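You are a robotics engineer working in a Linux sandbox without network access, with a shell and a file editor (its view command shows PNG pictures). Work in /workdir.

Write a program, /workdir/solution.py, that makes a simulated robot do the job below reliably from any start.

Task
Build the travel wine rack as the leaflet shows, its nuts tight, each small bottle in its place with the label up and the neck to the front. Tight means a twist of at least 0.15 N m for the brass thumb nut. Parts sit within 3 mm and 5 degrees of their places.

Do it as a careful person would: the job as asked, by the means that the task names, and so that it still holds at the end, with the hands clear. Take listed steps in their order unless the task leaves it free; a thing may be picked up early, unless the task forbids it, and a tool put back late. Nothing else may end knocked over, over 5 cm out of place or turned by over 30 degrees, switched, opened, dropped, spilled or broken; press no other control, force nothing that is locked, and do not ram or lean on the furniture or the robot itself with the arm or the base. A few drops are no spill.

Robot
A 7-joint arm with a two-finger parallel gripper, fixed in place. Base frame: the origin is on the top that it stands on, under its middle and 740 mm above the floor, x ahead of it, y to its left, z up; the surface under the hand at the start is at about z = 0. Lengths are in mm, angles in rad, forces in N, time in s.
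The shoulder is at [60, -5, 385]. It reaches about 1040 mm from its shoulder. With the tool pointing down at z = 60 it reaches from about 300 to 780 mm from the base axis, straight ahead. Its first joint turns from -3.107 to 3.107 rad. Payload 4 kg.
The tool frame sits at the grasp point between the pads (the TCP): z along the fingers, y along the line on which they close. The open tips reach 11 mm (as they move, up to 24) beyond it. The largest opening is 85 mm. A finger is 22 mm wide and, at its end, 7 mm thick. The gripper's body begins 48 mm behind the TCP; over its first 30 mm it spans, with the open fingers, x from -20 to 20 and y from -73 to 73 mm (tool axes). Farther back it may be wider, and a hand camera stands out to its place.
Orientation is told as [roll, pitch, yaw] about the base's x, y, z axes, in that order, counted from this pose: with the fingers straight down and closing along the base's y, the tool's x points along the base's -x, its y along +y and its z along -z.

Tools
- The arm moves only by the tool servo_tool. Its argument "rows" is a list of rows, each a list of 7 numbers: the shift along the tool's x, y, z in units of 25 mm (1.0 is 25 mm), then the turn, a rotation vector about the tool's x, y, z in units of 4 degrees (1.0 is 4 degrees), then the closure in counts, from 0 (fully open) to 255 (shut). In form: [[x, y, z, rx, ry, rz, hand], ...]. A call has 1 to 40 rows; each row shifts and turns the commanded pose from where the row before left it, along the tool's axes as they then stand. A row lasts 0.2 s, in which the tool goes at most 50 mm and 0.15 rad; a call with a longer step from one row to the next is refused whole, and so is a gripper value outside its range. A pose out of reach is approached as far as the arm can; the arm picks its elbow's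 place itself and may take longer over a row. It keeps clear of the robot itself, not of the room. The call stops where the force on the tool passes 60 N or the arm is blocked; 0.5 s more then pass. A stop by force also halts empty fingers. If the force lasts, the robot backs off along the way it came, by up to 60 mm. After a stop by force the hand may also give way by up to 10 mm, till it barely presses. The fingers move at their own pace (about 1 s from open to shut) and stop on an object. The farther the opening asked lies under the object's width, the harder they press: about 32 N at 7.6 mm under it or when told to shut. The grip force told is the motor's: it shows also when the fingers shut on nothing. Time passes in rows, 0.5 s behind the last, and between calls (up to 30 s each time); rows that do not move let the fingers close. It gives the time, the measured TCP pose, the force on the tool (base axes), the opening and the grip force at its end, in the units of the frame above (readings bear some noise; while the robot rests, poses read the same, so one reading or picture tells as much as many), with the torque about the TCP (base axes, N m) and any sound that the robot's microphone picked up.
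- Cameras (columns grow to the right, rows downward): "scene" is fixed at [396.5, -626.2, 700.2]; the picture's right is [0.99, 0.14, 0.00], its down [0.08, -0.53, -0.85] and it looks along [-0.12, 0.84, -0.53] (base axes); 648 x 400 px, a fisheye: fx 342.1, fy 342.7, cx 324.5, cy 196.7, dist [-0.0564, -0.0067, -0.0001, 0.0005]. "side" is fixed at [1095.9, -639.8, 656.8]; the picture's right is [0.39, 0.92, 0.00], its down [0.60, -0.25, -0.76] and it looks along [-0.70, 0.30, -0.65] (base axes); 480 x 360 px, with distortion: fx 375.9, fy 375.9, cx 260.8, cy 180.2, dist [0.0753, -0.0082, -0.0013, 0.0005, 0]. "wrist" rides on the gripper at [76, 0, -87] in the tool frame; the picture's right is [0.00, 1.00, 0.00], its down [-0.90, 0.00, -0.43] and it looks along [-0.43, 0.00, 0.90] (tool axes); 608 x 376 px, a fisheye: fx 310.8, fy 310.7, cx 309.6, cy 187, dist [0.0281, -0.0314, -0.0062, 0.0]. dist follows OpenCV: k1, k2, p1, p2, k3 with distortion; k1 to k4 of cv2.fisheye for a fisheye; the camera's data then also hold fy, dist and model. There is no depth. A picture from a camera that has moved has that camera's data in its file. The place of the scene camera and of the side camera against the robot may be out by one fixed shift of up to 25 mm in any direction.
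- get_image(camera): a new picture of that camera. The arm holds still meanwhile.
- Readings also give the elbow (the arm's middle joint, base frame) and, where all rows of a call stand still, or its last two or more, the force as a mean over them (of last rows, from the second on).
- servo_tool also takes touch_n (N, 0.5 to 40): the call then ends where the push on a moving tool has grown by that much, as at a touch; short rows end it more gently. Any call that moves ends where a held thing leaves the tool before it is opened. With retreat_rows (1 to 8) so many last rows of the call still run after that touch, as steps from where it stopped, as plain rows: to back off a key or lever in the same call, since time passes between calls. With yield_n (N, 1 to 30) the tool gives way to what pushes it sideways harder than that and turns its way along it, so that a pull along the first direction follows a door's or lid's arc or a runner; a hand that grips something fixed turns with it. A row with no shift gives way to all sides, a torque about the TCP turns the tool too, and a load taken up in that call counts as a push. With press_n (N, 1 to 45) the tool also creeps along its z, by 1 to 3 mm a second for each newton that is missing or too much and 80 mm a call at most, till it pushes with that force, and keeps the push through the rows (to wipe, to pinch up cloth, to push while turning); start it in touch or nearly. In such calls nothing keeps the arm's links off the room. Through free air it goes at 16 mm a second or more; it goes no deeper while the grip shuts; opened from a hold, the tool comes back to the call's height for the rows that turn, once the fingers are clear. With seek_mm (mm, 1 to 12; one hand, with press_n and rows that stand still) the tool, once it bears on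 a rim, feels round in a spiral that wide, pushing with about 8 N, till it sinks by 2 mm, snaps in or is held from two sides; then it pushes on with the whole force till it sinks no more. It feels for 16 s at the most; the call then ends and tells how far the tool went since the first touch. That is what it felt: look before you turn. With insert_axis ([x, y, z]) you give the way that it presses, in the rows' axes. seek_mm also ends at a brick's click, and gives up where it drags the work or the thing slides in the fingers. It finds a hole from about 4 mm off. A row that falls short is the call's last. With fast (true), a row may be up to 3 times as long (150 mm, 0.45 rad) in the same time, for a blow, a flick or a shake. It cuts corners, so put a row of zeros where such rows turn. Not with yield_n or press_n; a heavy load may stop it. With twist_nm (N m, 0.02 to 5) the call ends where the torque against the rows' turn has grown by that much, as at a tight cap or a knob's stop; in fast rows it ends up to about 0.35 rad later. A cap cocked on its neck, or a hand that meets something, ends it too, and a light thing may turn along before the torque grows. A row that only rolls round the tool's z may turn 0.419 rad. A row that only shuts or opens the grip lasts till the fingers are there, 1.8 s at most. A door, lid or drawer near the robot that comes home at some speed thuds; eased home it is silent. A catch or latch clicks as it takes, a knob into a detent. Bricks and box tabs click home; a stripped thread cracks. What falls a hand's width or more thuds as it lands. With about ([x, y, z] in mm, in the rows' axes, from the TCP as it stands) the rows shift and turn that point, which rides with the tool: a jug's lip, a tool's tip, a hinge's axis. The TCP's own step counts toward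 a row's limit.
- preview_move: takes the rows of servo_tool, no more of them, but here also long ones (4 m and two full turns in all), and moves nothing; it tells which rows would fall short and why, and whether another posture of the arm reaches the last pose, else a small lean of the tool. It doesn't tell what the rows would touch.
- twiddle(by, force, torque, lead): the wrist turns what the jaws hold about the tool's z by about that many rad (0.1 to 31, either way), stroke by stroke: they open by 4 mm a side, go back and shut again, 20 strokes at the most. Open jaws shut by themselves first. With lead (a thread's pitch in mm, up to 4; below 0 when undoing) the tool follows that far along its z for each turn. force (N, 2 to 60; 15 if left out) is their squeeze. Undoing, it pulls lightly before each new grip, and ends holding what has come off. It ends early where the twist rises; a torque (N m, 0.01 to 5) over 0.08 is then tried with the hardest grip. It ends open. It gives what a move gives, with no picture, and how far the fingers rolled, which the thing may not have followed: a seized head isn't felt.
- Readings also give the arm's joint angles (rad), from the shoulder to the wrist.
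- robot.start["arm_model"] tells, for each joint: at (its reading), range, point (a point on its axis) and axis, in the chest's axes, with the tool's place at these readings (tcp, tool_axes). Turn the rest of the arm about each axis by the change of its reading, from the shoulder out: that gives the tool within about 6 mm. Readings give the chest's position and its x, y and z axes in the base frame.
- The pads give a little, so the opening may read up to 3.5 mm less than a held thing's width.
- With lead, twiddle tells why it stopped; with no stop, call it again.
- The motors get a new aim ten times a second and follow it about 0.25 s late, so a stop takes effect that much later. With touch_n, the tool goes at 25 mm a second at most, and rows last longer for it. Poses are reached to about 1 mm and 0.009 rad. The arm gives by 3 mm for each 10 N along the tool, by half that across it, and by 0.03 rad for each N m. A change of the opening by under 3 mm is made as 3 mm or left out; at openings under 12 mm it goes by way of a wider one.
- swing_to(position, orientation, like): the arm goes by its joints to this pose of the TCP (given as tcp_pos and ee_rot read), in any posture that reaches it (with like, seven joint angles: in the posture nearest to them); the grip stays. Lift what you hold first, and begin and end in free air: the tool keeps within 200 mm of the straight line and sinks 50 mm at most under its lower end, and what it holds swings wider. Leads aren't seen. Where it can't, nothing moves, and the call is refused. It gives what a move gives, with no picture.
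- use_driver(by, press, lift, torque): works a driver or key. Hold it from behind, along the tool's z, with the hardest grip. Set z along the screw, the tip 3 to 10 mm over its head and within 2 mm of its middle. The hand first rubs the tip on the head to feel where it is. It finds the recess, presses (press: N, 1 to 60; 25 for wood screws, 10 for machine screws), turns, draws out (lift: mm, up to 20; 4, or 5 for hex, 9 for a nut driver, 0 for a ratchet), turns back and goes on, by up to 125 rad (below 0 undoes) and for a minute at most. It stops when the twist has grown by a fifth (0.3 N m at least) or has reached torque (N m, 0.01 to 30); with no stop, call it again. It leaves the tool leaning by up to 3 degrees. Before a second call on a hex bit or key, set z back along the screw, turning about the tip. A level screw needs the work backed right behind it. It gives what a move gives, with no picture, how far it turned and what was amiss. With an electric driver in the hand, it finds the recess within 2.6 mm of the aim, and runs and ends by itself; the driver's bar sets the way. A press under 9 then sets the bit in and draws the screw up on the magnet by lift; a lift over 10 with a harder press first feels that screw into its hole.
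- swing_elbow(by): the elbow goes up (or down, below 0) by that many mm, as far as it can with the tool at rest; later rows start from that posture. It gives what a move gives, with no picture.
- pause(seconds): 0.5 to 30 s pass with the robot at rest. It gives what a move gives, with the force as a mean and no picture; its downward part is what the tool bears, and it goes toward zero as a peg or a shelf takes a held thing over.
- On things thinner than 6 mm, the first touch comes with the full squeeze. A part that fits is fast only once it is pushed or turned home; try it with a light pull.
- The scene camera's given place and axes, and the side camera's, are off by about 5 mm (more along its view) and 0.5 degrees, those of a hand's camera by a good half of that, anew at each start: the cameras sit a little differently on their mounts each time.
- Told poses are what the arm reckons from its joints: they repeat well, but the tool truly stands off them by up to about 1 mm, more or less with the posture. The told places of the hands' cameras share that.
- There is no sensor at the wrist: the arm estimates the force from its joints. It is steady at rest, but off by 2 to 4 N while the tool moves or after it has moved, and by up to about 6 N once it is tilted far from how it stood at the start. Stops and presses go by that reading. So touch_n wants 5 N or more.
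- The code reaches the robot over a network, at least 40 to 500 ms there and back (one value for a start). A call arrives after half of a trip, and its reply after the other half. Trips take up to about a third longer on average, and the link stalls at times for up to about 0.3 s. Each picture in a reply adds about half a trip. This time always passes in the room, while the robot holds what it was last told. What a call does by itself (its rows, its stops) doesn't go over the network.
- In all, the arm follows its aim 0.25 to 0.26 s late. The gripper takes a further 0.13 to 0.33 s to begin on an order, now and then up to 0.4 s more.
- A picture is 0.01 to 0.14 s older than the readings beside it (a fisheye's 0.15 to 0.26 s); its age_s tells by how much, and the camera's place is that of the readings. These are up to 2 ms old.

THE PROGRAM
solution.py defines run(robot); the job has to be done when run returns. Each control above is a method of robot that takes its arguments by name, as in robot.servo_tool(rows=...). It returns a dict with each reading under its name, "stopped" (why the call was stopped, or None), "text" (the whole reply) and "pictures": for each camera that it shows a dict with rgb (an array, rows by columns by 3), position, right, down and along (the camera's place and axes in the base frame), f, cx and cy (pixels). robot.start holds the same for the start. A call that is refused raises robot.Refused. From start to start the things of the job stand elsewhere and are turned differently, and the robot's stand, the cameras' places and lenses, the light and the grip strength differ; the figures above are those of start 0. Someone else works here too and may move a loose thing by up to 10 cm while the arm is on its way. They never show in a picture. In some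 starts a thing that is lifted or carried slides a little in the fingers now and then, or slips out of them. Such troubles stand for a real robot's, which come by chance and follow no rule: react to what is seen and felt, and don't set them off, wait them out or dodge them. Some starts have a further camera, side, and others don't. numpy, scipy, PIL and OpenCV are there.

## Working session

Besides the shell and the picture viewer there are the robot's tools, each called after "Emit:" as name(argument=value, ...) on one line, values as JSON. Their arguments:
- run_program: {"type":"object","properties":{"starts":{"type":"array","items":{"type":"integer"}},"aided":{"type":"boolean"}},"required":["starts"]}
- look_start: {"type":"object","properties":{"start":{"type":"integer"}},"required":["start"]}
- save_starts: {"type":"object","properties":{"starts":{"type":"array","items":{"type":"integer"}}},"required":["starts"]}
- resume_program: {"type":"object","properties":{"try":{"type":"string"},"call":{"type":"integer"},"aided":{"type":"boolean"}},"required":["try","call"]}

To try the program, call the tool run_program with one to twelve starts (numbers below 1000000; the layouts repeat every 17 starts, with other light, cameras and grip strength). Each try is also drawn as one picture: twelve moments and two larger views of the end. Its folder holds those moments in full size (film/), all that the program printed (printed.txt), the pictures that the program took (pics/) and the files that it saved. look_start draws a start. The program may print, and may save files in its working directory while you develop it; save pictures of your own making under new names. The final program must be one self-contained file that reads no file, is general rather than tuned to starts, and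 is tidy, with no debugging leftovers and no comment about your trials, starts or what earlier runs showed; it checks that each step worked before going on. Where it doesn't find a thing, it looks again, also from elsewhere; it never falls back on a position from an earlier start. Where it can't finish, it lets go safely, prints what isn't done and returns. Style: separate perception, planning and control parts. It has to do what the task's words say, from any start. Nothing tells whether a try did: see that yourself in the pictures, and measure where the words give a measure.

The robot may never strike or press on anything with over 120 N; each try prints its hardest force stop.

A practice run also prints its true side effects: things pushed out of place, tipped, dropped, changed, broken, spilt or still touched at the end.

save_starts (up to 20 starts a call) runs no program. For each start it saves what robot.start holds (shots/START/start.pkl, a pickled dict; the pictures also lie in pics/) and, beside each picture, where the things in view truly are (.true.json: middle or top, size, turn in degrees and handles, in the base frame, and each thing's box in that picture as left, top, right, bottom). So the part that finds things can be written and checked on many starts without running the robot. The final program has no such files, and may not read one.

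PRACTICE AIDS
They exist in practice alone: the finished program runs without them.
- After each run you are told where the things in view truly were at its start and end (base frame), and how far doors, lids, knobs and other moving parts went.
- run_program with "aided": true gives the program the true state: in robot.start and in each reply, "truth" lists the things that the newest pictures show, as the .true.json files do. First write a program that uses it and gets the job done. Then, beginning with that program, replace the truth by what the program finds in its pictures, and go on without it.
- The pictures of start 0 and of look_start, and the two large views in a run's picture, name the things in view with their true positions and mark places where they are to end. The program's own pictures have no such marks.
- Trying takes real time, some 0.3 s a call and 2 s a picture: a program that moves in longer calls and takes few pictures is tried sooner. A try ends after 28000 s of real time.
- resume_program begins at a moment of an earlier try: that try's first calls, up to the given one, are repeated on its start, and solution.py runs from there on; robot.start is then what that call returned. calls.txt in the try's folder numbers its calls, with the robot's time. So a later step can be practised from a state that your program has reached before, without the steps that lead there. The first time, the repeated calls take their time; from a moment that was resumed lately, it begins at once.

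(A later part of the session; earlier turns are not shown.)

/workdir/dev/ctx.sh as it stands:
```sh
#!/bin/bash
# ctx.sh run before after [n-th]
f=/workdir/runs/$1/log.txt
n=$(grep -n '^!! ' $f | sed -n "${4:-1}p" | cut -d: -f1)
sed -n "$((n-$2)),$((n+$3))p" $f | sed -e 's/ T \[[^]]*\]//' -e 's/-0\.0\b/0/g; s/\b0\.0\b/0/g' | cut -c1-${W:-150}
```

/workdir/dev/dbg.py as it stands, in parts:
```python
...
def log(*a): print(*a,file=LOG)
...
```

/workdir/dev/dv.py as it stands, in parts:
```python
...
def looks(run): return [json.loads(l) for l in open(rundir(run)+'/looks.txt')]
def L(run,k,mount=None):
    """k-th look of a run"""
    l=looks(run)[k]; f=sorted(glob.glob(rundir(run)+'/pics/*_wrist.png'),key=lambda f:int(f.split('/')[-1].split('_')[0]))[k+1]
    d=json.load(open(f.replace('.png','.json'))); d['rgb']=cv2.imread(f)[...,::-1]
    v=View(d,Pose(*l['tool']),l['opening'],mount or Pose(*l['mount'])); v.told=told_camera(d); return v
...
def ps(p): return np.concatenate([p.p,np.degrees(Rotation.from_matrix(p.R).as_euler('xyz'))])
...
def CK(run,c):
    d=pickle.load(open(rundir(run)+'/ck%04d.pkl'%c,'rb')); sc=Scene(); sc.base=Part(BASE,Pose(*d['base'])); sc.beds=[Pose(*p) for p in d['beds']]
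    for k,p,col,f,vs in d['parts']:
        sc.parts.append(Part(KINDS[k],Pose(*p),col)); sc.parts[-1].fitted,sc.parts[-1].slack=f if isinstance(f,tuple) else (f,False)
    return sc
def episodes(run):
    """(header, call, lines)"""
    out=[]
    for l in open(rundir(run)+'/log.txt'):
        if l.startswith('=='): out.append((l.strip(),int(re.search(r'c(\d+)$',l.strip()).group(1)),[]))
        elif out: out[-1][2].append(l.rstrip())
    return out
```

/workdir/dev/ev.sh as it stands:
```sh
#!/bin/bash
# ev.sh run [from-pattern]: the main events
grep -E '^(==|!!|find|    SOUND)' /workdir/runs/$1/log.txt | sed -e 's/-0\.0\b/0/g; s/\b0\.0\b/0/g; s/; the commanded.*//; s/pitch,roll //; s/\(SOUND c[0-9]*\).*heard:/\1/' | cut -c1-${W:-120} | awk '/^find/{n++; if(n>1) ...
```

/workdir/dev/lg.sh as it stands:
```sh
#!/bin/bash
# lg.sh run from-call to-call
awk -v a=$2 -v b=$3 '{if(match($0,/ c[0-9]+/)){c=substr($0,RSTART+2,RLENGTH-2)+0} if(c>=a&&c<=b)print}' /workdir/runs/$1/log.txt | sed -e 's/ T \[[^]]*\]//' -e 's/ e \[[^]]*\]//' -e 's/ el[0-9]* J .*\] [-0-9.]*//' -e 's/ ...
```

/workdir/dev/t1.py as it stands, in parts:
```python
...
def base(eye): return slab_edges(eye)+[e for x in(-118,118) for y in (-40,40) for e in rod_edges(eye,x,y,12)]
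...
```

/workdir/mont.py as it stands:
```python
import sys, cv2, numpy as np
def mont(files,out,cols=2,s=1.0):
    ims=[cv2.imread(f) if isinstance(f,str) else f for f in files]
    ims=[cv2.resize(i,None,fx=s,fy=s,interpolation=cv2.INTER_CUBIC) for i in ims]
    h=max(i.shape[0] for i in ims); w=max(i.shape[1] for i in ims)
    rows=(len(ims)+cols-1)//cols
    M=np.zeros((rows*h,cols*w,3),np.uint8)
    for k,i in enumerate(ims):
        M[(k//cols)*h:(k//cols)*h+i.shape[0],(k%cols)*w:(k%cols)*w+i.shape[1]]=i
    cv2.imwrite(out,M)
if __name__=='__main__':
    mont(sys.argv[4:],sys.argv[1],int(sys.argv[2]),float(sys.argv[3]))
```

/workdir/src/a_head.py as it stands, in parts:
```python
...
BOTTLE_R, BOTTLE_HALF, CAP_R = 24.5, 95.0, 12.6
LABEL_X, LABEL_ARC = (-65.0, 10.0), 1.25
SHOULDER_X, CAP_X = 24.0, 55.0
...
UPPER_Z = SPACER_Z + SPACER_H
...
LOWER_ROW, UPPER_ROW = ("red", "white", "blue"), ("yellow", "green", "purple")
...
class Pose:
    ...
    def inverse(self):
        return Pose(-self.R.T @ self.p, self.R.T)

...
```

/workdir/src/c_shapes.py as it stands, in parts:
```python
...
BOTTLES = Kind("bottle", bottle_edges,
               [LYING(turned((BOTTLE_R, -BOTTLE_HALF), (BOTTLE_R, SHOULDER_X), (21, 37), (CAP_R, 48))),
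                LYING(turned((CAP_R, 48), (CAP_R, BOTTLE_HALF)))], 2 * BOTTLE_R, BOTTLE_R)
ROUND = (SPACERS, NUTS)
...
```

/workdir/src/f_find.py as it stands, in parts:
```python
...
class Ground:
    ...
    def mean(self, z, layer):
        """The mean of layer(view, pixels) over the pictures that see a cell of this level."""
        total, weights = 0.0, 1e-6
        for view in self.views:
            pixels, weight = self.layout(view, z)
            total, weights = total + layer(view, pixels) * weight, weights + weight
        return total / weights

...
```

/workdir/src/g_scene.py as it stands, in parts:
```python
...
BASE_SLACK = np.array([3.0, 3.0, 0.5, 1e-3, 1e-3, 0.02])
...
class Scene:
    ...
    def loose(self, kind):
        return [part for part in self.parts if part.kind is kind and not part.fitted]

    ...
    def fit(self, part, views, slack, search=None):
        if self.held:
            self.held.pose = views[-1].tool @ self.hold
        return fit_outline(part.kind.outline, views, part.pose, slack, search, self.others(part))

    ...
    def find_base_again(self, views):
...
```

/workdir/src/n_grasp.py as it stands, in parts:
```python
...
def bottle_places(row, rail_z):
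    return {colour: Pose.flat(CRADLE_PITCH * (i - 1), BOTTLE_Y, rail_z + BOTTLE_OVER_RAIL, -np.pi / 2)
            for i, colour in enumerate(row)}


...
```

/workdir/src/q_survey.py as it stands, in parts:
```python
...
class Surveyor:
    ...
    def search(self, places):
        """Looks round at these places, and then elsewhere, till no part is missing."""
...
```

```bash
cd /workdir && cat > dev/after.py <<'E'
import sys,glob,re,numpy as np
np.set_printoptions(precision=1,suppress=True,linewidth=170)
R={}
for f in sorted(glob.glob('runs/%s_*/log.txt'%sys.argv[1])):
    ls=open(f).read().split('\n'); h=''
    for i,l in enumerate(ls):
        if l.startswith('== TAKE'): h=l
        if l.strip()=='AFTER':
            m=re.search(r'L(\d+)\s+(.*?) \[(.*?)\] q([\d.]+)',ls[i+1]); k=m.group(2).split()[-1]; v=[float(x) for x in m.group(3).split()]+[float(m.group(4))]
            R.setdefault(k,[]).append(v)
            if k=='bottle' and (abs(v[3])>2.5 or abs(v[0])>1.8 or abs(v[1])>1.5 or abs(v[5])>1.5) or v[-1]<.65: print(f[13:18],m.group(1),m.group(2),np.array(v[:6]),v[6],re.search(r'to \[(.*?)\]',h).group(1).split()[:3],h.split('roll')[1])
for k,v in R.items(): v=np.array(v); print(k,len(v),'mean',v.mean(0),'sd',v.std(0),'max',np.abs(v).max(0),'qmin',v[:,6].min())
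E
python3 dev/after.py 016
```

```text
t102/ 50 blue bottle [-0.4 -0.6  1.4 -4.3 -0.2  0. ] 0.82 ['68.0', '-37.0', '58.5']  [-0.0 -12.0] c175
t103/ 56 white bottle [-0.  -0.1  1.3  4.1 -0.  -0.4] 0.9 ['0.0', '-37.0', '58.5']  [-11.4 18.0] c210
t104/ 101 nut [-0.4 -2.6  0.3  0.   0.   0. ] 0.39 ['-118.0', '-40.0', '128.0']  [0.0 0.0] c419
t106/ 80 blue bottle [-0.2 -0.1  1.5 -3.4 -0.2  0.4] 0.9 ['68.0', '-37.0', '58.5']  [-5.8 -15.0] c240
t107/ 62 purple bottle [ 0.6  0.2  1.1 -2.8 -0.2  0.1] 0.89 ['-216.6', '-190.8', '29.9']  [17.8 -9.0] c223
t107/ 68 white bottle [-0.6  1.5  0.5  4.3  0.3 -0.2] 0.88 ['-348.6', '-260.2', '29.9']  [10.7 -27.0] c255
t107/ 78 white bottle [-1.  -0.2  1.1  6.5  0.2 -0.2] 0.77 ['-348.6', '-260.2', '29.9']  [10.7 -27.0] c298
t107/ 88 white bottle [-1.   1.6  1.   6.1  0.3 -0. ] 0.8 ['-348.6', '-260.2', '29.9']  [10.7 -27.0] c339
t107/ 98 white bottle [-1.2  0.5  0.6  4.2  0.3 -0.1] 0.79 ['-348.6', '-260.2', '29.9']  [10.7 -27.0] c380
t107/ 108 white bottle [-0.5  1.   0.2  4.8  0.3 -0.2] 0.81 ['-348.6', '-260.2', '29.9']  [10.7 -27.0] c419
t107/ 118 white bottle [-1.4  1.5  0.7  4.5  0.5 -0.5] 0.87 ['-348.6', '-260.2', '29.9']  [10.7 -27.0] c460
t108/ 56 white bottle [-1.  -0.1  0.7  4.5  0.2  0.2] 0.92 ['0.0', '-37.0', '58.5']  [11.4 -18.0] c191
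t108/ 160 purple bottle [ 2.3  0.8  1.3  0.1 -0.1 -0.2] 0.89 ['68.0', '-37.0', '140.5']  [0.0 0.0] c969
t109/ 62 purple bottle [ 1.5  0.2  1.5 -3.7  0.1 -0.5] 0.85 ['-190.7', '198.6', '29.6']  [-5.9 12.0] c225
t109/ 166 yellow bottle [-2.1  0.   0.4  0.1  0.5 -0.3] 0.65 ['-68.0', '-37.0', '140.5']  [-11.9 -6.0] c1022
t113/ 74 spacer [ 0.4  0.5  0.2 -0.   0.1  0. ] 0.63 ['-118.0', '-40.0', '46.0']  [-4.0 0.0] c284
rail 44 mean [ 0.   0.   0.9  0.   0.  -0.   1. ] sd [0.5 0.3 0.4 0.  0.1 0.1 0. ] max [1.1 1.1 1.8 0.  0.2 0.4 1. ] qmin 0.85
bottle 72 mean [ 0.1  0.1  1.3  0.3 -0.  -0.   0.8] sd [0.8 0.6 0.5 1.9 0.2 0.3 0.1] max [2.3 1.6 2.2 6.5 0.7 0.7 0.9] qmin 0.65
spacer 44 mean [ 0.3 -0.   0.2  0.   0.   0.   0.9] sd [0.8 0.4 0.1 0.  0.1 0.  0.1] max [3.6 0.8 0.5 0.  0.2 0.  1. ] qmin 0.63
nut 38 mean [ 0.7 -0.   0.1  0.   0.   0.   0.9] sd [0.9 0.6 0.2 0.  0.  0.  0.1] max [3.8 2.6 0.5 0.  0.  0.  1. ] qmin 0.39
```

```bash
cd /workdir && W=170 dev/ctx.sh 016_start111 6 2 1; echo; W=170 dev/ctx.sh 016_start111 8 3 2; grep -c HELD runs/016_*/log.txt | tr '\n' ' '; cat > dev/slide.py <<'E'
import sys,glob,re,numpy as np
np.set_printoptions(precision=1,suppress=True,linewidth=170)
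for f in sorted(glob.glob('runs/%s_*/log.txt'%sys.argv[1])):
    for l in open(f):
        if l.startswith('== TAKE'): n=0
        m=re.search(r'L(\d+) HELD (.*?) \[(.*?)\] q([\d.]+)',l)
        if m:
            n+=1; v=np.array([float(x) for x in m.group(3).split()])
            if np.abs(v[:3]).max()>2.2 or np.abs(v[3:]).max()>2.2 or float(m.group(4))<.55: print(f[13:18],m.group(1),n,m.group(2),v,m.group(4))
E
echo; python3 dev/slide.py 016 | head -40
```

```text
  L71  spacer [0.1 0.1 0.1 0 0 0] q1.00 bore1.0 flank1.0 foot1.0 top1.0
    >to c308 t624 [568.8 -201.4 56.9] e [0.1 0.8 -0.2 0.3 -0.1 0] F [-0.9 -0.2 1.3] w 25.2 g0 el47 J [-0.20 -0.08] 0.12 
    land1 c310 t628 [568.9 -202.4 57.4] e [0.2 -0.2 0.3 0.1 -0.1 0.1] F [-0.7 0 0.2] w 25.2 g0 el47 J [-0.20 -0.08] 0.12 
  L72  spacer [0.1 0.2 0.2 0 0 0] q0.93 bore0.5 flank1.0 foot1.0 top0.9
    grip0 c312 t630 [569.0 -202.5 57.5] e [0.3 -0.3 0.4 0.1 -0.1 0.1] F [-0.6 -0.1 0.1] w 14.4 g32 el47 J [-0.20 -0.08] 0.12 
    > c313 t631 [569.1 -203.0 98.2] e [0 0 0 0 0 0] F [0.3 -0.3 0.1] w 0 g26 el48 J [-0.21 -0.07] 0.12 r 3: the held thing left the tool
!! MISHAP c313 stopped in row 3: the held thing left the tool; the commanded pose is now the measured one
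    grip25 c314 t633 [569.0 -202.8 98.0] e [-0.1 0.2 -0.2 0 0.1 0] F [0.3 -0.2 0] w 24.8 g0 el48 J [-0.21 -0.07] 0.12 
    swing_elbow c317 t641 [568.8 -203.0 254.9] e [0 0 0 0 0 0] F [-1.5 -1.1 -0.5] w 24.8 g0 el52 J [-0.30 1.80] 1.96 

  L90  rail [-0.1 0 0.3 0 0 0] q0.98 hole1.0 lip0.9 top1.0
    >to c396 t786 [678.0 -410.5 33.3] e [-0.1 -1.1 -0.6 0.3 -0.2 -0.1] F [0.2 0.4 0.6] w 25.2 g0 el17 J [-0.13 0.60] 0.61 
    land2 c399 t792 [677.8 -409.5 33.8] e [-0.3 -0.1 -0.1 0.3 -0.1 -0.1] F [0.1 -0.3 -1.3] w 25.2 g0 el17 J [-0.13 0.60] 0.61 
  L91  rail [-0.3 0.2 0 0 0 0.1] q0.93 lip0.8 top0.9
    grip0 c401 t794 [677.9 -409.5 34.0] e [-0.2 -0.1 0.1 0.3 -0.1 -0.2] F [-0.1 -0.2 -1.4] w 16.0 g33 el17 J [-0.13 0.60] 0.61 
  L92 HELD rail [0 -0.2 0 0 0 0] q0.95 lip0.9 top1.0
    SOUND c404  [[1.0, 0, 0], [0, 1.0, 0], [0, 0, 1.0]] heard: thud stopped in row 5: the held thing left the tool; the commanded pose is now t
    > c404 t798 [650.9 -394.8 246.3] e [0 0 0 0 0 0] F [-0.8 0.2 1.4] w 0 g25 el17 J [-0.12 0.48] 0.51 r 5: the held thing left the tool
!! MISHAP c404 stopped in row 5: the held thing left the tool; the commanded pose is now the measured one
  L96  bottle [-1.7 -3.4 3.3 0 0 -2.1] q0.93 body1.0 cap1.0 collar1.0 crown1.0 heel0.6 label01.0 label11.0 seam0.7
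  L96  bottle [2.0 -0.5 2.9 0 0 -2.5] q0.86 body1.0 cap1.0 collar1.0 crown0.9 heel0.1 label00.9 label11.0 seam0.0
  L96  rail [-1.8 3.6 1.7 0 0 0.2] q0.98 end0.9 foot1.0 hole1.0 lip1.0 ridge0.9 top1.0
runs/016_start102/log.txt:20 runs/016_start103/log.txt:42 runs/016_start104/log.txt:41 runs/016_start105/log.txt:46 runs/016_start106/log.txt:40 runs/016_start107/log.txt:27 runs/016_start108/log.txt:42 runs/016_start109/log.txt:46 runs/016_start110/log.txt:40 runs/016_start111/log.txt:25 runs/016_start112/log.txt:54 runs/016_start113/log.txt:44 
t104/ 100 3 nut [ 0.  -0.2 -2.9  0.   0.  -0. ] 0.79
t105/ 101 2 white bottle [ 0.1 -1.  -2.6  0.   0.4  0.1] 0.80
t110/ 29 2 rail [ 0.1 -0.1 -6.  -0.  -0.3 -0.2] 0.97
t110/ 150 2 yellow bottle [-0.5  0.1 -4.7  0.   0.7  0. ] 0.84
t111/ 44 2 red bottle [ 0.1  0.1 -3.1  0.   0.   0.2] 0.74
```

```bash
cd /workdir && cat > dev/s15.py <<'E'
exec(open('/workdir/dev/dv.py').read())
R=[]
for s in (103,105,108,110):
    run=(16,s); c=episodes(run)[0][1]; sc=CK(run,c); lk=looks(run)
    for k in range(15,27):
        v=L(run,k)
        for b in sc.loose(BOTTLES):
            eye=b.pose.inverse(v.camera.p); ang=np.arctan2(eye[1],eye[2])
            if np.linalg.norm(eye)>420: continue
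            f=sc.fit(b,[v],[.3,.3,.1,.1,1e-4,.003])
            if f.quality>.7 and f.shares.get('seam',0)>.7: R.append((ang,ps(b.pose.inverse@f.pose)[3],b.colour))
for lo,hi in ((-1.2,-.6),(-.6,-.3),(-.3,0),(0,.3),(.3,.6),(.6,1.2)):
    x=[r[1] for r in R if lo<r[0]<hi]; print(lo,hi,len(x),np.round(np.mean(x),1),np.round(np.std(x),1))
E
OMP_NUM_THREADS=1 python3 dev/s15.py 2>&1 | tail
```

```text
-1.2 -0.6 2 -7.9 0.4
-0.6 -0.3 13 -4.3 1.1
-0.3 0 20 -4.0 2.0
0 0.3 24 1.9 2.4
0.3 0.6 19 3.9 1.4
0.6 1.2 6 6.6 2.0
```

```bash
cd /workdir && sed -i 's/LABEL_X, LABEL_ARC = (-65.0, 10.0), 1.25/LABEL_X, LABEL_ARC = (-65.0, 10.0), 1.17/' src/a_head.py && OMP_NUM_THREADS=1 python3 dev/s15.py 2>&1 | tail; cat > dev/s16.py <<'E'
exec(open('/workdir/dev/dv.py').read())
run=(16,111)
ims=[cv2.resize(L(run,k).rgb[...,::-1],None,fx=1.05,fy=1.05) for k in (93,94,95,96)]
cv2.imwrite('v/m.png',np.vstack([np.hstack(ims[:2]),np.hstack(ims[2:])]))
E
python3 dev/s16.py
```

```text
-1.2 -0.6 2 -3.5 0.4
-0.6 -0.3 13 0.1 1.0
-0.3 0 22 -0.0 2.6
0 0.3 25 -1.2 1.9
0.3 0.6 19 -0.4 1.4
0.6 1.2 6 2.1 1.9
```

View /workdir/v/m.png

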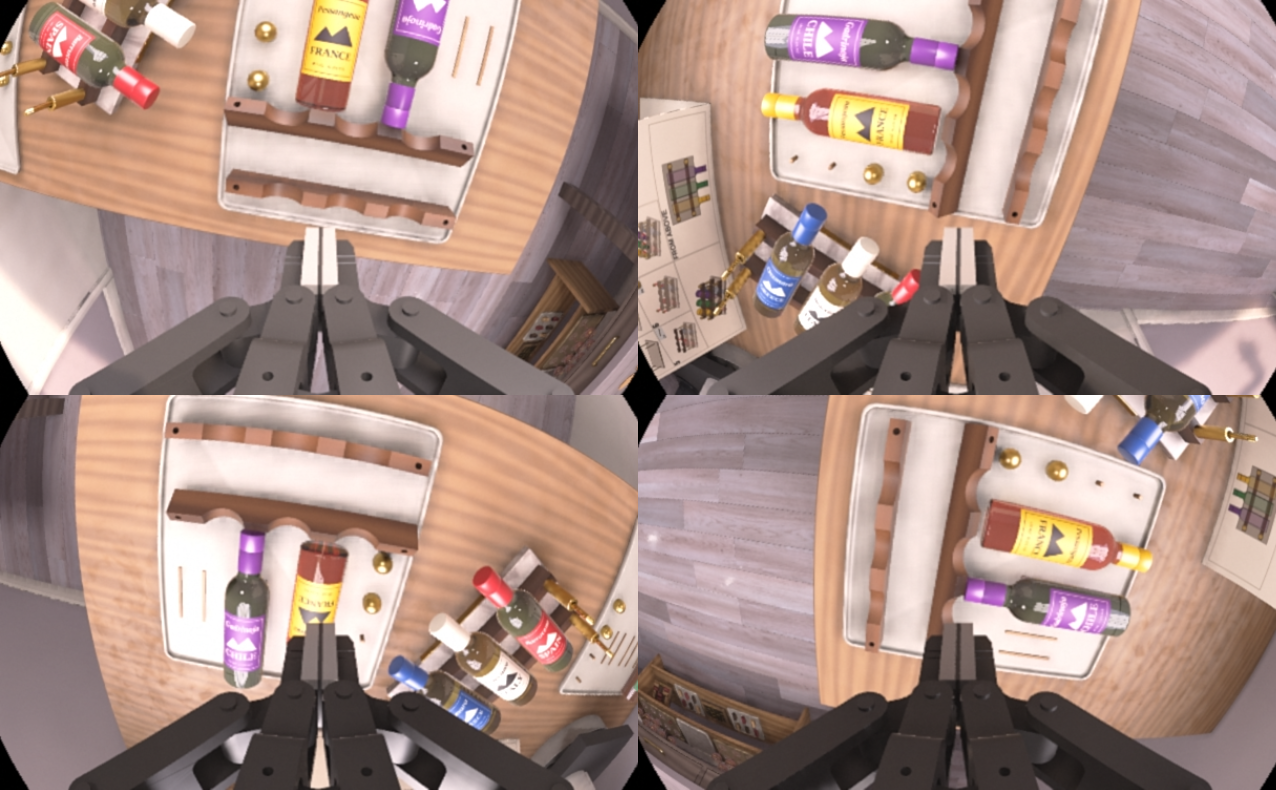

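```bash
cd /workdir && W=150 dev/ctx.sh 016_start102 5 16 1 | cut -c1-140; W=150 dev/ctx.sh 013_start37 5 12 1| cut -c1-140; W=130 dev/ev.sh 016_start110 | head -8;  dev/lg.sh 016_start110 60 100 | head -24
```

```text
  AFTER
  L80  spacer [0.7 0.1 0.5 0 0.2 0] q0.83 bore0.3 flank0.8 foot1.0 top1.0
== TAKE rail [681.7 -408.4 5.0 0 0 0.3] to [0 40.0 98.0 0 0 180.0] pitch,roll [6.0 0] c353
  L81  rail [-0.5 -0.2 0.3 0 0 -0.1] q1.00 end1.0 hole0.9 lip1.0 top1.0
  L82  rail [4.6 -2.3 0 0 0 1.4] q0.06 end0.0 hole0.6 lip0.0 top0.0
!! MISHAP c358 the rail is not where it was
    grip26 c359 t691 [673.7 -408.6 77.7] e [-0.2 0 -0.3 0 0.1 0.1] F [1.9 0.6 1.6] w 25.2 g0 el1 J [0.08 0.67] 0.62 
  L86  bottle [-1.8 0.9 3.4 0 0 6.1] q0.91 body1.0 cap1.0 collar0.9 crown1.0 heel0.3 label01.0 label11.0 seam0.7
  L86  bottle [2.1 -1.2 3.2 0 0 -2.5] q0.86 body1.0 cap1.0 collar0.8 crown0.8 heel0.2 label01.0 label11.0 seam0.0
  L86  nut [-0.6 2.7 1.5 0 0 0] q0.95 dome1.0 flank1.0 foot0.9
  L86  nut [-2.4 2.9 1.2 0 0 0] q0.92 dome1.0 flank1.0 foot0.8
find [681.7 -408.4 5.0] missing [('rail', None), ('rail', None)]
find [632.9 -331.9 14.8] missing [('rail', None), ('rail', None)]
    swing_elbow c380 t738 [591.0 -307.7 299.8] e [0 0 0 0 0 0] F [1.3 1.2 -0.1] w 25.2 g0 el52 J [-0.36 2.55] 2.70 
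    swing_elbow c391 t758 [591.3 -307.9 300.5] e [0 0 0 0 0 0] F [1.4 0.2 0.5] w 25.2 g0 el51 J [0.44 -1.41] -1.60 
  L96  rail [-4.3 5.8 1.7 0 0 0.4] q0.62 end0.8 foot0.3 hole0.5 lip0.8 ridge0.3 top1.0
find [591.1 -307.7 13.2] missing [('rail', None), ('rail', None)]
    swing_elbow c394 t765 [591.3 -307.9 299.9] e [0 0 0 0 0 0] F [0.6 0.9 0.3] w 25.2 g0 el33 J [0.30 -2.57] -2.70 
  L102  rail [-1.6 10.1 2.1 0 0 -0.8] q0.92 end1.0 foot1.0 hole0.9 lip1.0 ridge0.6 top1.0
find [708.6 -272.6 29.5] missing [('rail', None)]
find [415.3 -205.3 51.8] missing [('rail', None)]
    swing_elbow c421 t821 [414.9 -204.7 299.7] e [0 0 0 0 0 0] F [2.7 1.4 0.1] w 25.2 g0 el68 J [0.64 -2.42] -2.70 
== TAKE rail [36.6 -419.3 5.0 0 0 3.0] to [0 40.0 16.0 0 0 180.0] [0 0] c71
== TAKE rail [42.3 -459.9 5.0 0 0 6.4] to [0 -40.0 16.0 0 0 180.0] [0 0] c101
== TAKE red bottle [-7.0 -271.9 29.5 0 0 96.4] to [-68.0 -37.0 58.5 0 0 -90.0] [-6.0 0] c132
== TAKE white bottle [783.2 -269.9 29.5 0 0 90.1] to [0 -37.0 58.5 0 0 -90.0] [17.9 -6.0] c156
== TAKE blue bottle [67.2 -266.2 29.5 0 0 -83.9] to [68.0 -37.0 58.5 0 0 -90.0] [0 -6.0] c186
== TAKE spacer [130.5 -237.4 5.0 0 0 105.0] to [-118.0 -40.0 46.0 0 0 165.0] [-4.0 0] c215
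== TAKE spacer [569.3 -251.3 5.0 0 0 150.0] to [-118.0 40.0 46.0 0 0 165.0] [-4.0 0] c247
== TAKE spacer [569.1 -201.0 5.0 0 0 165.0] to [118.0 -40.0 46.0 0 0 165.0] [0 0] c278
L24  bottle [-0.6 1.5 3.1 0 0 1.8] q0.72 body0.8 cap0.8 collar0.4 crown0.8 heel0.4 label01.0 label11.0 seam0.3
L24  bottle [-0.8 -2.5 3.2 0 0 -2.2] q0.89 body1.0 cap1.0 collar0.6 crown1.0 heel0.2 label01.0 label10.9 seam0.8
L24  bottle [-0.6 -1.6 3.2 0 0 -2.7] q0.84 body1.0 cap1.0 collar0.8 crown0.9 heel0.1 label00.9 label11.0 seam0.2
L24  rail [-1.4 0.9 2.8 0 0 0] q0.95 end0.7 foot1.0 hole1.0 lip1.0 ridge0.8 top1.0
L24  rail [4.3 -5.2 2.8 0 0 -2.0] q0.98 end1.0 foot1.0 hole1.0 lip0.9 ridge0.9 top1.0
L24  rail [4.7 4.7 3.0 0 0 -2.0] q0.75 end0.1 foot0.9 hole0.3 lip0.8 ridge0.6 top0.8
L24  rail [1.5 1.0 3.1 0 0 1.5] q0.70 end0.1 foot0.8 hole0.3 lip0.7 ridge0.7 top0.7
L24  rail [-5.5 1.4 3.0 0 0 -4.0] q0.71 end0.0 foot0.9 hole0.3 lip0.8 ridge0.7 top0.7
L24  spacer [0.6 0 2.8 0 0 0] q0.93 bore0.9 flank0.9 foot1.0 top0.9
L24  spacer [-1.5 4.3 2.0 0 0 0] q0.95 bore1.0 flank1.0 foot1.0 top0.9
L24  spacer [4.4 -4.1 0.1 0 0 0] q0.75 flank1.0 top0.8
L24  nut [-1.3 3.7 2.0 0 0 0] q0.96 dome1.0 flank0.9 foot1.0
L24  nut [-1.5 3.7 1.9 0 0 0] q0.97 dome1.0 flank0.9 foot1.0
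find [698.7 -337.3 19.7] missing []
== TAKE rail [36.6 -419.3 5.0 0 0 3.0] to [0 40.0 16.0 0 0 180.0] pitch,roll [0 0] c71
L25  rail [0.2 0 0.6 0 0 0] q1.00 end1.0 hole1.0 lip1.0 top1.0
L26  rail [-0.1 -0.2 0.9 0 0 0] q0.99 end1.0 hole1.0 lip1.0 top1.0
>to c77 t174 [37.1 -420.4 33.1] F [0 0.7 -0.6] w 26.4 g0 
land3 c81 t182 [36.7 -419.3 33.1] F [-1.2 0.9 -1.8] w 26.4 g0 
L27  rail [0.1 0.5 -0.3 0 0 0] q0.97 lip1.0 top0.9
grip0 c83 t184 [37.1 -419.3 33.2] F [0.2 0.3 -0.5] w 16.0 g43 
L28 HELD rail [0.1 0 0 0 -0.1 -0.2] q0.89 lip0.7 top0.9
L29 HELD rail [0.1 -0.1 -6.0 0 -0.3 -0.2] q0.97 lip1.0 top0.9
L29  base [0.4 0.1 -0.1 0 0 0] q0.97 rod0.8 slab1.0sed: invalid option -- '5'
Usage: sed [OPTION]... {script-only-if-no-other-script} [input-file]...

  -n, --quiet, --silent
                 suppress automatic printing of pattern space
      --debug
                 annotate program execution
  -e script, --expression=script
                 add the script to the commands to be executed
  -f script-file, --file=script-file
                 add the contents of script-file to the commands to be executed
  --follow-symlinks
                 follow symlinks when processing in place
  -i[SUFFIX], --in-place[=SUFFIX]
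                 edit files in place (makes backup if SUFFIX supplied)
  -l N, --line-length=N
                 specify the desired line-wrap length for the 'l' command
  --posix
                 disable all GNU extensions.
  -E, -r, --regexp-extended
                 use extended regular expressions in the script
                 (for portability use POSIX -E).
  -s, --separate
                 consider files as separate rather than as a single,
                 continuous long stream.
      --sandbox
                 operate in sandbox mode (disable e/r/w commands).
  -u, --unbuffered
                 load minimal amounts of data from the input files and flush
                 the output buffers more often
  -z, --null-data
                 separate lines by NUL characters
      --help     display this help and exit
      --version  output version information and exit

If no -e, --expression, -f, or --file option is given, then the first
non-option argument is taken as the sed script to interpret.  All
remaining arguments are names of input files; if no input files are
specified, then the standard input is read.

GNU sed home page: <https://www.gnu.org/software/sed/>.
General help using GNU software: <https://www.gnu.org/gethelp/>.
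```

```bash
cd /workdir && cat > dev/perch.py <<'E'
import sys,glob,re
for f in sorted(glob.glob('runs/%s_*/log.txt'%sys.argv[1])):
    o=[];on=False
    for l in open(f):
        if l.startswith('=='): on=('TAKE '+sys.argv[2]) in l; o+=['|']*on
        if on:
            if l.startswith('      z '):
                z=float(l.split()[1])
                if z<138.8 and z>120: o.append('%.1f'%z)
            if 'servo_tool' in l: o.append('seek')
            if l.startswith('!!'): o.append('!!')
    print(f[14:17],' '.join(o))
E
python3 dev/perch.py 016 nut; python3 dev/perch.py 016 spacer; python3 dev/perch.py 016 rail; dev/lg.sh 016_start104 432 452 | head -30
```

```text
102 
103 | 133.2 | 133.3 | 134.1 | 133.5
104 | 135.9 seek 132.0 | 136.3 seek | 133.5 | 133.5 | !! | !! | !! | !! | !! | !!
105 | 134.2 seek | !! | 135.8 seek | 138.7 135.6 seek | 135.9 seek
106 | 134.0 | 138.4 133.8 | 134.3 seek | 133.8
107 
108 | 134.1 | 134.4 seek | 134.0 | 136.2 seek
109 | 133.8 | 134.0 | 138.7 133.7 | 133.7
110 | 133.7 | 133.6 | 133.7 | 133.7
111 
112 | 133.5 | !! | 133.6 | !! | !! | !! | !!
113 | 133.8 | 134.2 seek | 138.7 133.7 | 138.4 133.9
102 | 127.5 | 127.2 | 138.4 126.3 | 127.0
103 | 127.6 | 128.3 | 128.6 | 128.5
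104 | 136.8 seek | 127.3 | 127.0 | 127.9
105 | 127.7 | 128.1 | 127.0 | 127.6
106 | 126.6 | 127.5 | 127.9 | 127.5
107 
108 | 128.1 | 127.7 | 127.0 | 137.0 seek
109 | 127.6 | 127.6 | 138.5 127.6 | 138.7 127.4
110 | 127.5 | 128.5 | 134.6 seek | 128.1
111 | 127.1 | 127.2 | !! | 128.0 | 127.4
112 | 127.3 | 127.3 | 127.0 | 127.5
113 | 127.5 | 127.8 | 127.3 | 127.6
102 | 127.7 | 127.9 | !! | !! !!
103 | 138.7 127.4 | 128.0 | 127.4 | 127.5
104 | 127.5 | 128.8 | 127.7 | 127.8
105 | 129.3 | 128.3 | 128.1 | 128.4
106 | 127.8 | 127.9 | 128.2 | 127.9
107 | 128.7 | 127.7
108 | 128.8 | 127.8 | 128.5 | 127.7
109 | 128.0 | 128.5 | 127.6 | 128.5
110 | 129.1 | 128.1 | 128.0 | 127.6
111 | 128.7 | 134.9 127.9 | !! | 127.9 !!
112 | 127.2 | 127.6 | 126.9 | 126.6
113 | 128.7 | 129.0 123.9 !! | 127.7 | 137.8 128.0 | 138.6 127.4
land4 c434 t794 [130.8 -311.9 32.0] F [1.5 -0.4 0.6] w 31.3 g0 
L97  nut [0.3 0.2 0 0 0 0] q0.86 dome1.0 flank0.4 foot1.0
grip0 c436 t795 [130.8 -311.9 32.1] F [1.4 -0.4 0.7] w 21.1 g33 
L98 HELD nut [0 -0.2 0.3 0 0 0] q1.00 dome1.0 foot1.0
L99 HELD nut [0 -0.2 0.5 0 0 0] q0.96 dome1.0 foot0.9
L99  base [-3.2 0 0.1 0 0 -0.3] q0.81 rod0.5 slab1.0 tip0.2
>to c444 t806 [464.2 -342.7 167.3] F [0.7 0 0.3] w 21.1 g33 
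z 140.3
land5 c451 t820 [465.1 -342.0 167.6] F [0.5 0.4 0.8] w 21.1 g33 
>to c452 t822 [464.6 -342.3 162.9] F [0.5 0 1.3] w 21.1 g33 r 5: touch
z 135.9
```

```bash
cd /workdir && cat > dev/s17.py <<'E'
exec(open('/workdir/dev/dv.py').read())
for s in (103,105,106,108,109,110,113):
    run=(16,s); E=episodes(run); sc=CK(run,E[-1][1]); n=len(looks(run)); views=[L(run,k) for k in range(n-4,n)]
    b=sc.loose(BOTTLES)[0]; b.pose=sc.base.pose@bottle_places(UPPER_ROW,UPPER_Z)[b.colour]; b.fitted=True
    t=time.time(); before=sc.base.pose; ok=sc.find_base_again(views); f=sc.fit(sc.base,views,BASE_SLACK)
    print(s,ok,ps(before.inverse@sc.base.pose),'q%.2f'%f.quality,'%.1fs'%(time.time()-t))
    o={}
    for p in sc.parts:
        f=sc.fit(p,views,[3,3,.7,.1*(p.kind is BOTTLES),.003,.02*(p.kind not in ROUND)],[3,3,0,0,0,0]); e=ps(p.pose.inverse@f.pose)
        o.setdefault((p.kind.name,p.pose.p[2]>90),[]).append('%.2f(%.1f %.1f %.1f'%(f.quality,*e[:3])+(' r%.0f y%.1f)'%(e[3],e[5]) if p.kind is BOTTLES else ')'))
    for k,v in o.items(): print('   ',k[0],'up' if k[1] else 'lo',' '.join(v))
E
OMP_NUM_THREADS=1 python3 dev/s17.py 2>&1 | tail -50
```

```text
103 False [0. 0. 0. 0. 0. 0.] q0.99 1.2s
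    bottle lo 0.81(0.0 -0.9 -0.1 r-1 y-0.4) 0.95(-0.8 -0.9 -0.2 r-0 y0.0) 0.88(0.7 -0.2 0.0 r3 y-0.6)
    bottle up 0.83(0.5 0.1 0.8 r2 y-0.1) 0.82(2.0 0.1 0.6 r1 y-0.1) 0.86(0.3 0.1 0.7 r1 y0.0)
    rail lo 0.80(-1.2 1.0 -0.0) 0.78(0.4 0.2 -0.0)
    spacer lo 0.74(-0.8 0.2 -0.0) 0.33(0.1 0.7 -0.0) 0.57(1.0 0.2 -0.0) 0.59(-1.5 -1.6 0.0)
    nut up 0.77(-0.2 -0.1 -0.3) 0.88(0.2 -0.7 -0.5) 0.86(-1.7 0.1 0.0) 0.81(-1.0 -0.0 -0.2)
    rail up 0.88(0.0 -0.3 -0.2) 0.89(0.0 -0.1 -0.0)
105 False [0. 0. 0. 0. 0. 0.] q0.98 1.2s
    bottle lo 0.90(0.1 -0.0 -0.0 r-0 y0.3) 0.95(1.3 0.3 0.0 r1 y0.3) 0.98(0.6 0.2 -0.0 r1 y0.2)
    bottle up 0.82(0.7 -0.1 0.6 r-1 y0.3) 0.86(0.2 -0.1 1.0 r-0 y0.4) 0.81(0.0 0.3 1.0 r1 y-0.3)
    rail lo 0.82(-0.8 -0.2 0.0) 0.82(-1.0 0.1 0.1)
    spacer lo 0.35(-0.2 -0.6 -0.0) 0.63(0.5 -0.8 0.0) 0.61(0.2 -0.8 -0.0) 0.75(0.8 -0.6 -0.0)
    nut up 0.89(-0.7 -1.0 0.2) 0.96(-1.1 -0.5 0.4) 0.93(-1.2 -0.8 0.6) 0.84(-2.8 1.4 0.3)
    rail up 0.90(-0.0 -0.0 0.6) 0.92(0.0 0.4 0.3)
106 False [0. 0. 0. 0. 0. 0.] q1.00 1.2s
    bottle lo 0.92(-2.0 1.4 0.1 r1 y-0.0) 0.97(1.6 1.3 0.1 r-0 y0.1) 0.92(0.1 1.4 -0.2 r2 y-0.2)
    bottle up 0.86(0.3 0.7 1.2 r0 y-0.4) 0.81(0.5 0.9 1.1 r0 y-0.1) 0.87(0.4 1.1 1.2 r1 y-0.2)
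    rail lo 0.83(-1.0 -0.2 0.1) 0.67(-0.9 -0.1 -0.1)
    rail up 0.89(0.7 -0.4 0.7) 0.86(0.7 0.1 0.7)
    spacer lo 0.55(-1.2 -3.1 -0.0) 0.57(-1.3 1.0 0.0) 0.57(-2.0 -3.0 -0.0) 0.81(-1.3 1.1 -0.0)
    nut up 0.81(-0.8 1.1 -0.1) 0.91(-1.3 1.6 0.2) 0.91(-3.1 -6.6 0.3) 0.90(-1.8 -0.2 -0.1)
108 False [0. 0. 0. 0. 0. 0.] q0.94 1.3s
    bottle lo 0.86(-0.8 0.2 0.4 r1 y0.4) 0.75(0.2 1.3 0.1 r-1 y0.6) 0.90(-1.0 1.2 0.1 r3 y0.1)
    bottle up 0.78(1.3 0.3 1.4 r-1 y0.2) 0.85(-0.1 0.6 1.6 r1 y0.2) 0.80(1.4 0.9 1.7 r-1 y-0.0)
    rail lo 0.69(-0.2 0.4 -0.0) 0.81(0.1 0.3 0.1)
    spacer lo 0.67(-1.0 0.6 -0.0) 0.56(-0.4 1.1 -0.0) 0.58(0.5 -2.1 -0.0) 0.59(-0.3 0.6 -0.0)
    nut up 0.81(-1.0 -0.0 0.1) 0.87(0.2 1.0 0.1) 0.77(-0.2 -0.0 -0.1) 0.85(0.4 2.8 0.3)
    rail up 0.94(-0.0 -0.4 0.7) 0.96(0.0 -0.0 0.7)
109 False [0. 0. 0. 0. 0. 0.] q1.00 1.2s
    bottle lo 0.96(-0.2 -0.3 0.3 r0 y-0.0) 0.95(0.5 0.9 0.2 r-0 y-0.0) 0.87(0.4 0.7 -0.0 r3 y-0.2)
    bottle up 0.82(-0.2 0.2 1.4 r1 y0.2) 0.84(0.6 0.3 1.8 r1 y-0.2) 0.83(-0.1 0.1 1.2 r-2 y-0.2)
    rail lo 0.96(0.4 1.6 0.0) 0.83(0.3 0.4 0.2)
    spacer lo 0.71(0.1 -0.4 -0.0) 0.67(-0.1 -3.0 -0.0) 0.66(0.0 -0.6 -0.0) 0.55(0.5 0.3 0.0)
    nut up 0.79(-1.1 -0.7 0.1) 0.86(-0.4 -0.4 0.4) 0.84(-0.2 -1.1 0.1) 0.84(-0.2 -0.1 0.0)
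    rail up 0.88(0.1 0.5 0.8) 0.94(-0.0 0.5 0.7)
110 False [0. 0. 0. 0. 0. 0.] q0.99 1.2s
    bottle lo 0.96(0.9 -0.4 0.2 r1 y-0.2) 0.98(1.7 0.4 0.2 r0 y-0.1) 0.91(0.5 -0.5 0.1 r1 y0.1)
    bottle up 0.84(0.7 -0.6 1.2 r0 y-0.0) 0.84(1.1 -0.5 1.9 r-0 y-0.1) 0.82(0.6 -0.6 1.3 r-0 y-0.0)
    rail lo 0.96(0.6 1.4 -0.1) 0.83(0.4 -0.0 -0.0)
    spacer lo 0.47(-0.5 1.6 0.0) 0.59(0.9 1.1 0.0) 0.72(-0.6 2.8 -0.0) 0.80(0.0 0.8 0.0)
    nut up 0.80(0.1 -0.6 -0.1) 0.88(0.7 -0.9 -0.0) 0.78(1.1 -0.2 -0.0) 0.83(0.4 -0.8 0.5)
    rail up 0.92(-0.0 -1.0 0.8) 0.93(-0.0 -0.4 0.7)
113 True [-34.63 -60.77   0.73  -0.     0.1   89.86] q0.81 0.9s
    bottle lo 0.33(-4.2 1.7 -0.1 r-0 y-0.1) 0.40(0.5 -6.0 0.1 r-3 y-0.7) 0.50(-0.0 4.1 0.1 r-0 y0.1)
    bottle up 0.41(3.0 4.1 0.0 r3 y-0.7) 0.25(-4.9 3.4 -0.1 r-1 y-0.5) 0.48(3.7 -2.7 0.2 r5 y-0.3)
    spacer lo 0.58(-6.6 2.2 -0.0) 0.08(-0.2 4.4 -0.0) 0.00(0.0 0.0 0.0) 0.46(-7.2 1.3 0.0)
    nut up 0.43(0.4 -1.6 -0.1) 0.18(3.4 1.9 -0.0) 0.21(-3.4 2.0 0.0) 0.43(-4.1 0.3 0.1)
    rail up 0.45(0.5 -5.5 -0.3) 0.38(-0.2 1.4 0.0)
    rail lo 0.39(3.9 -3.3 0.0) 0.43(0.6 -4.3 -0.0)
```

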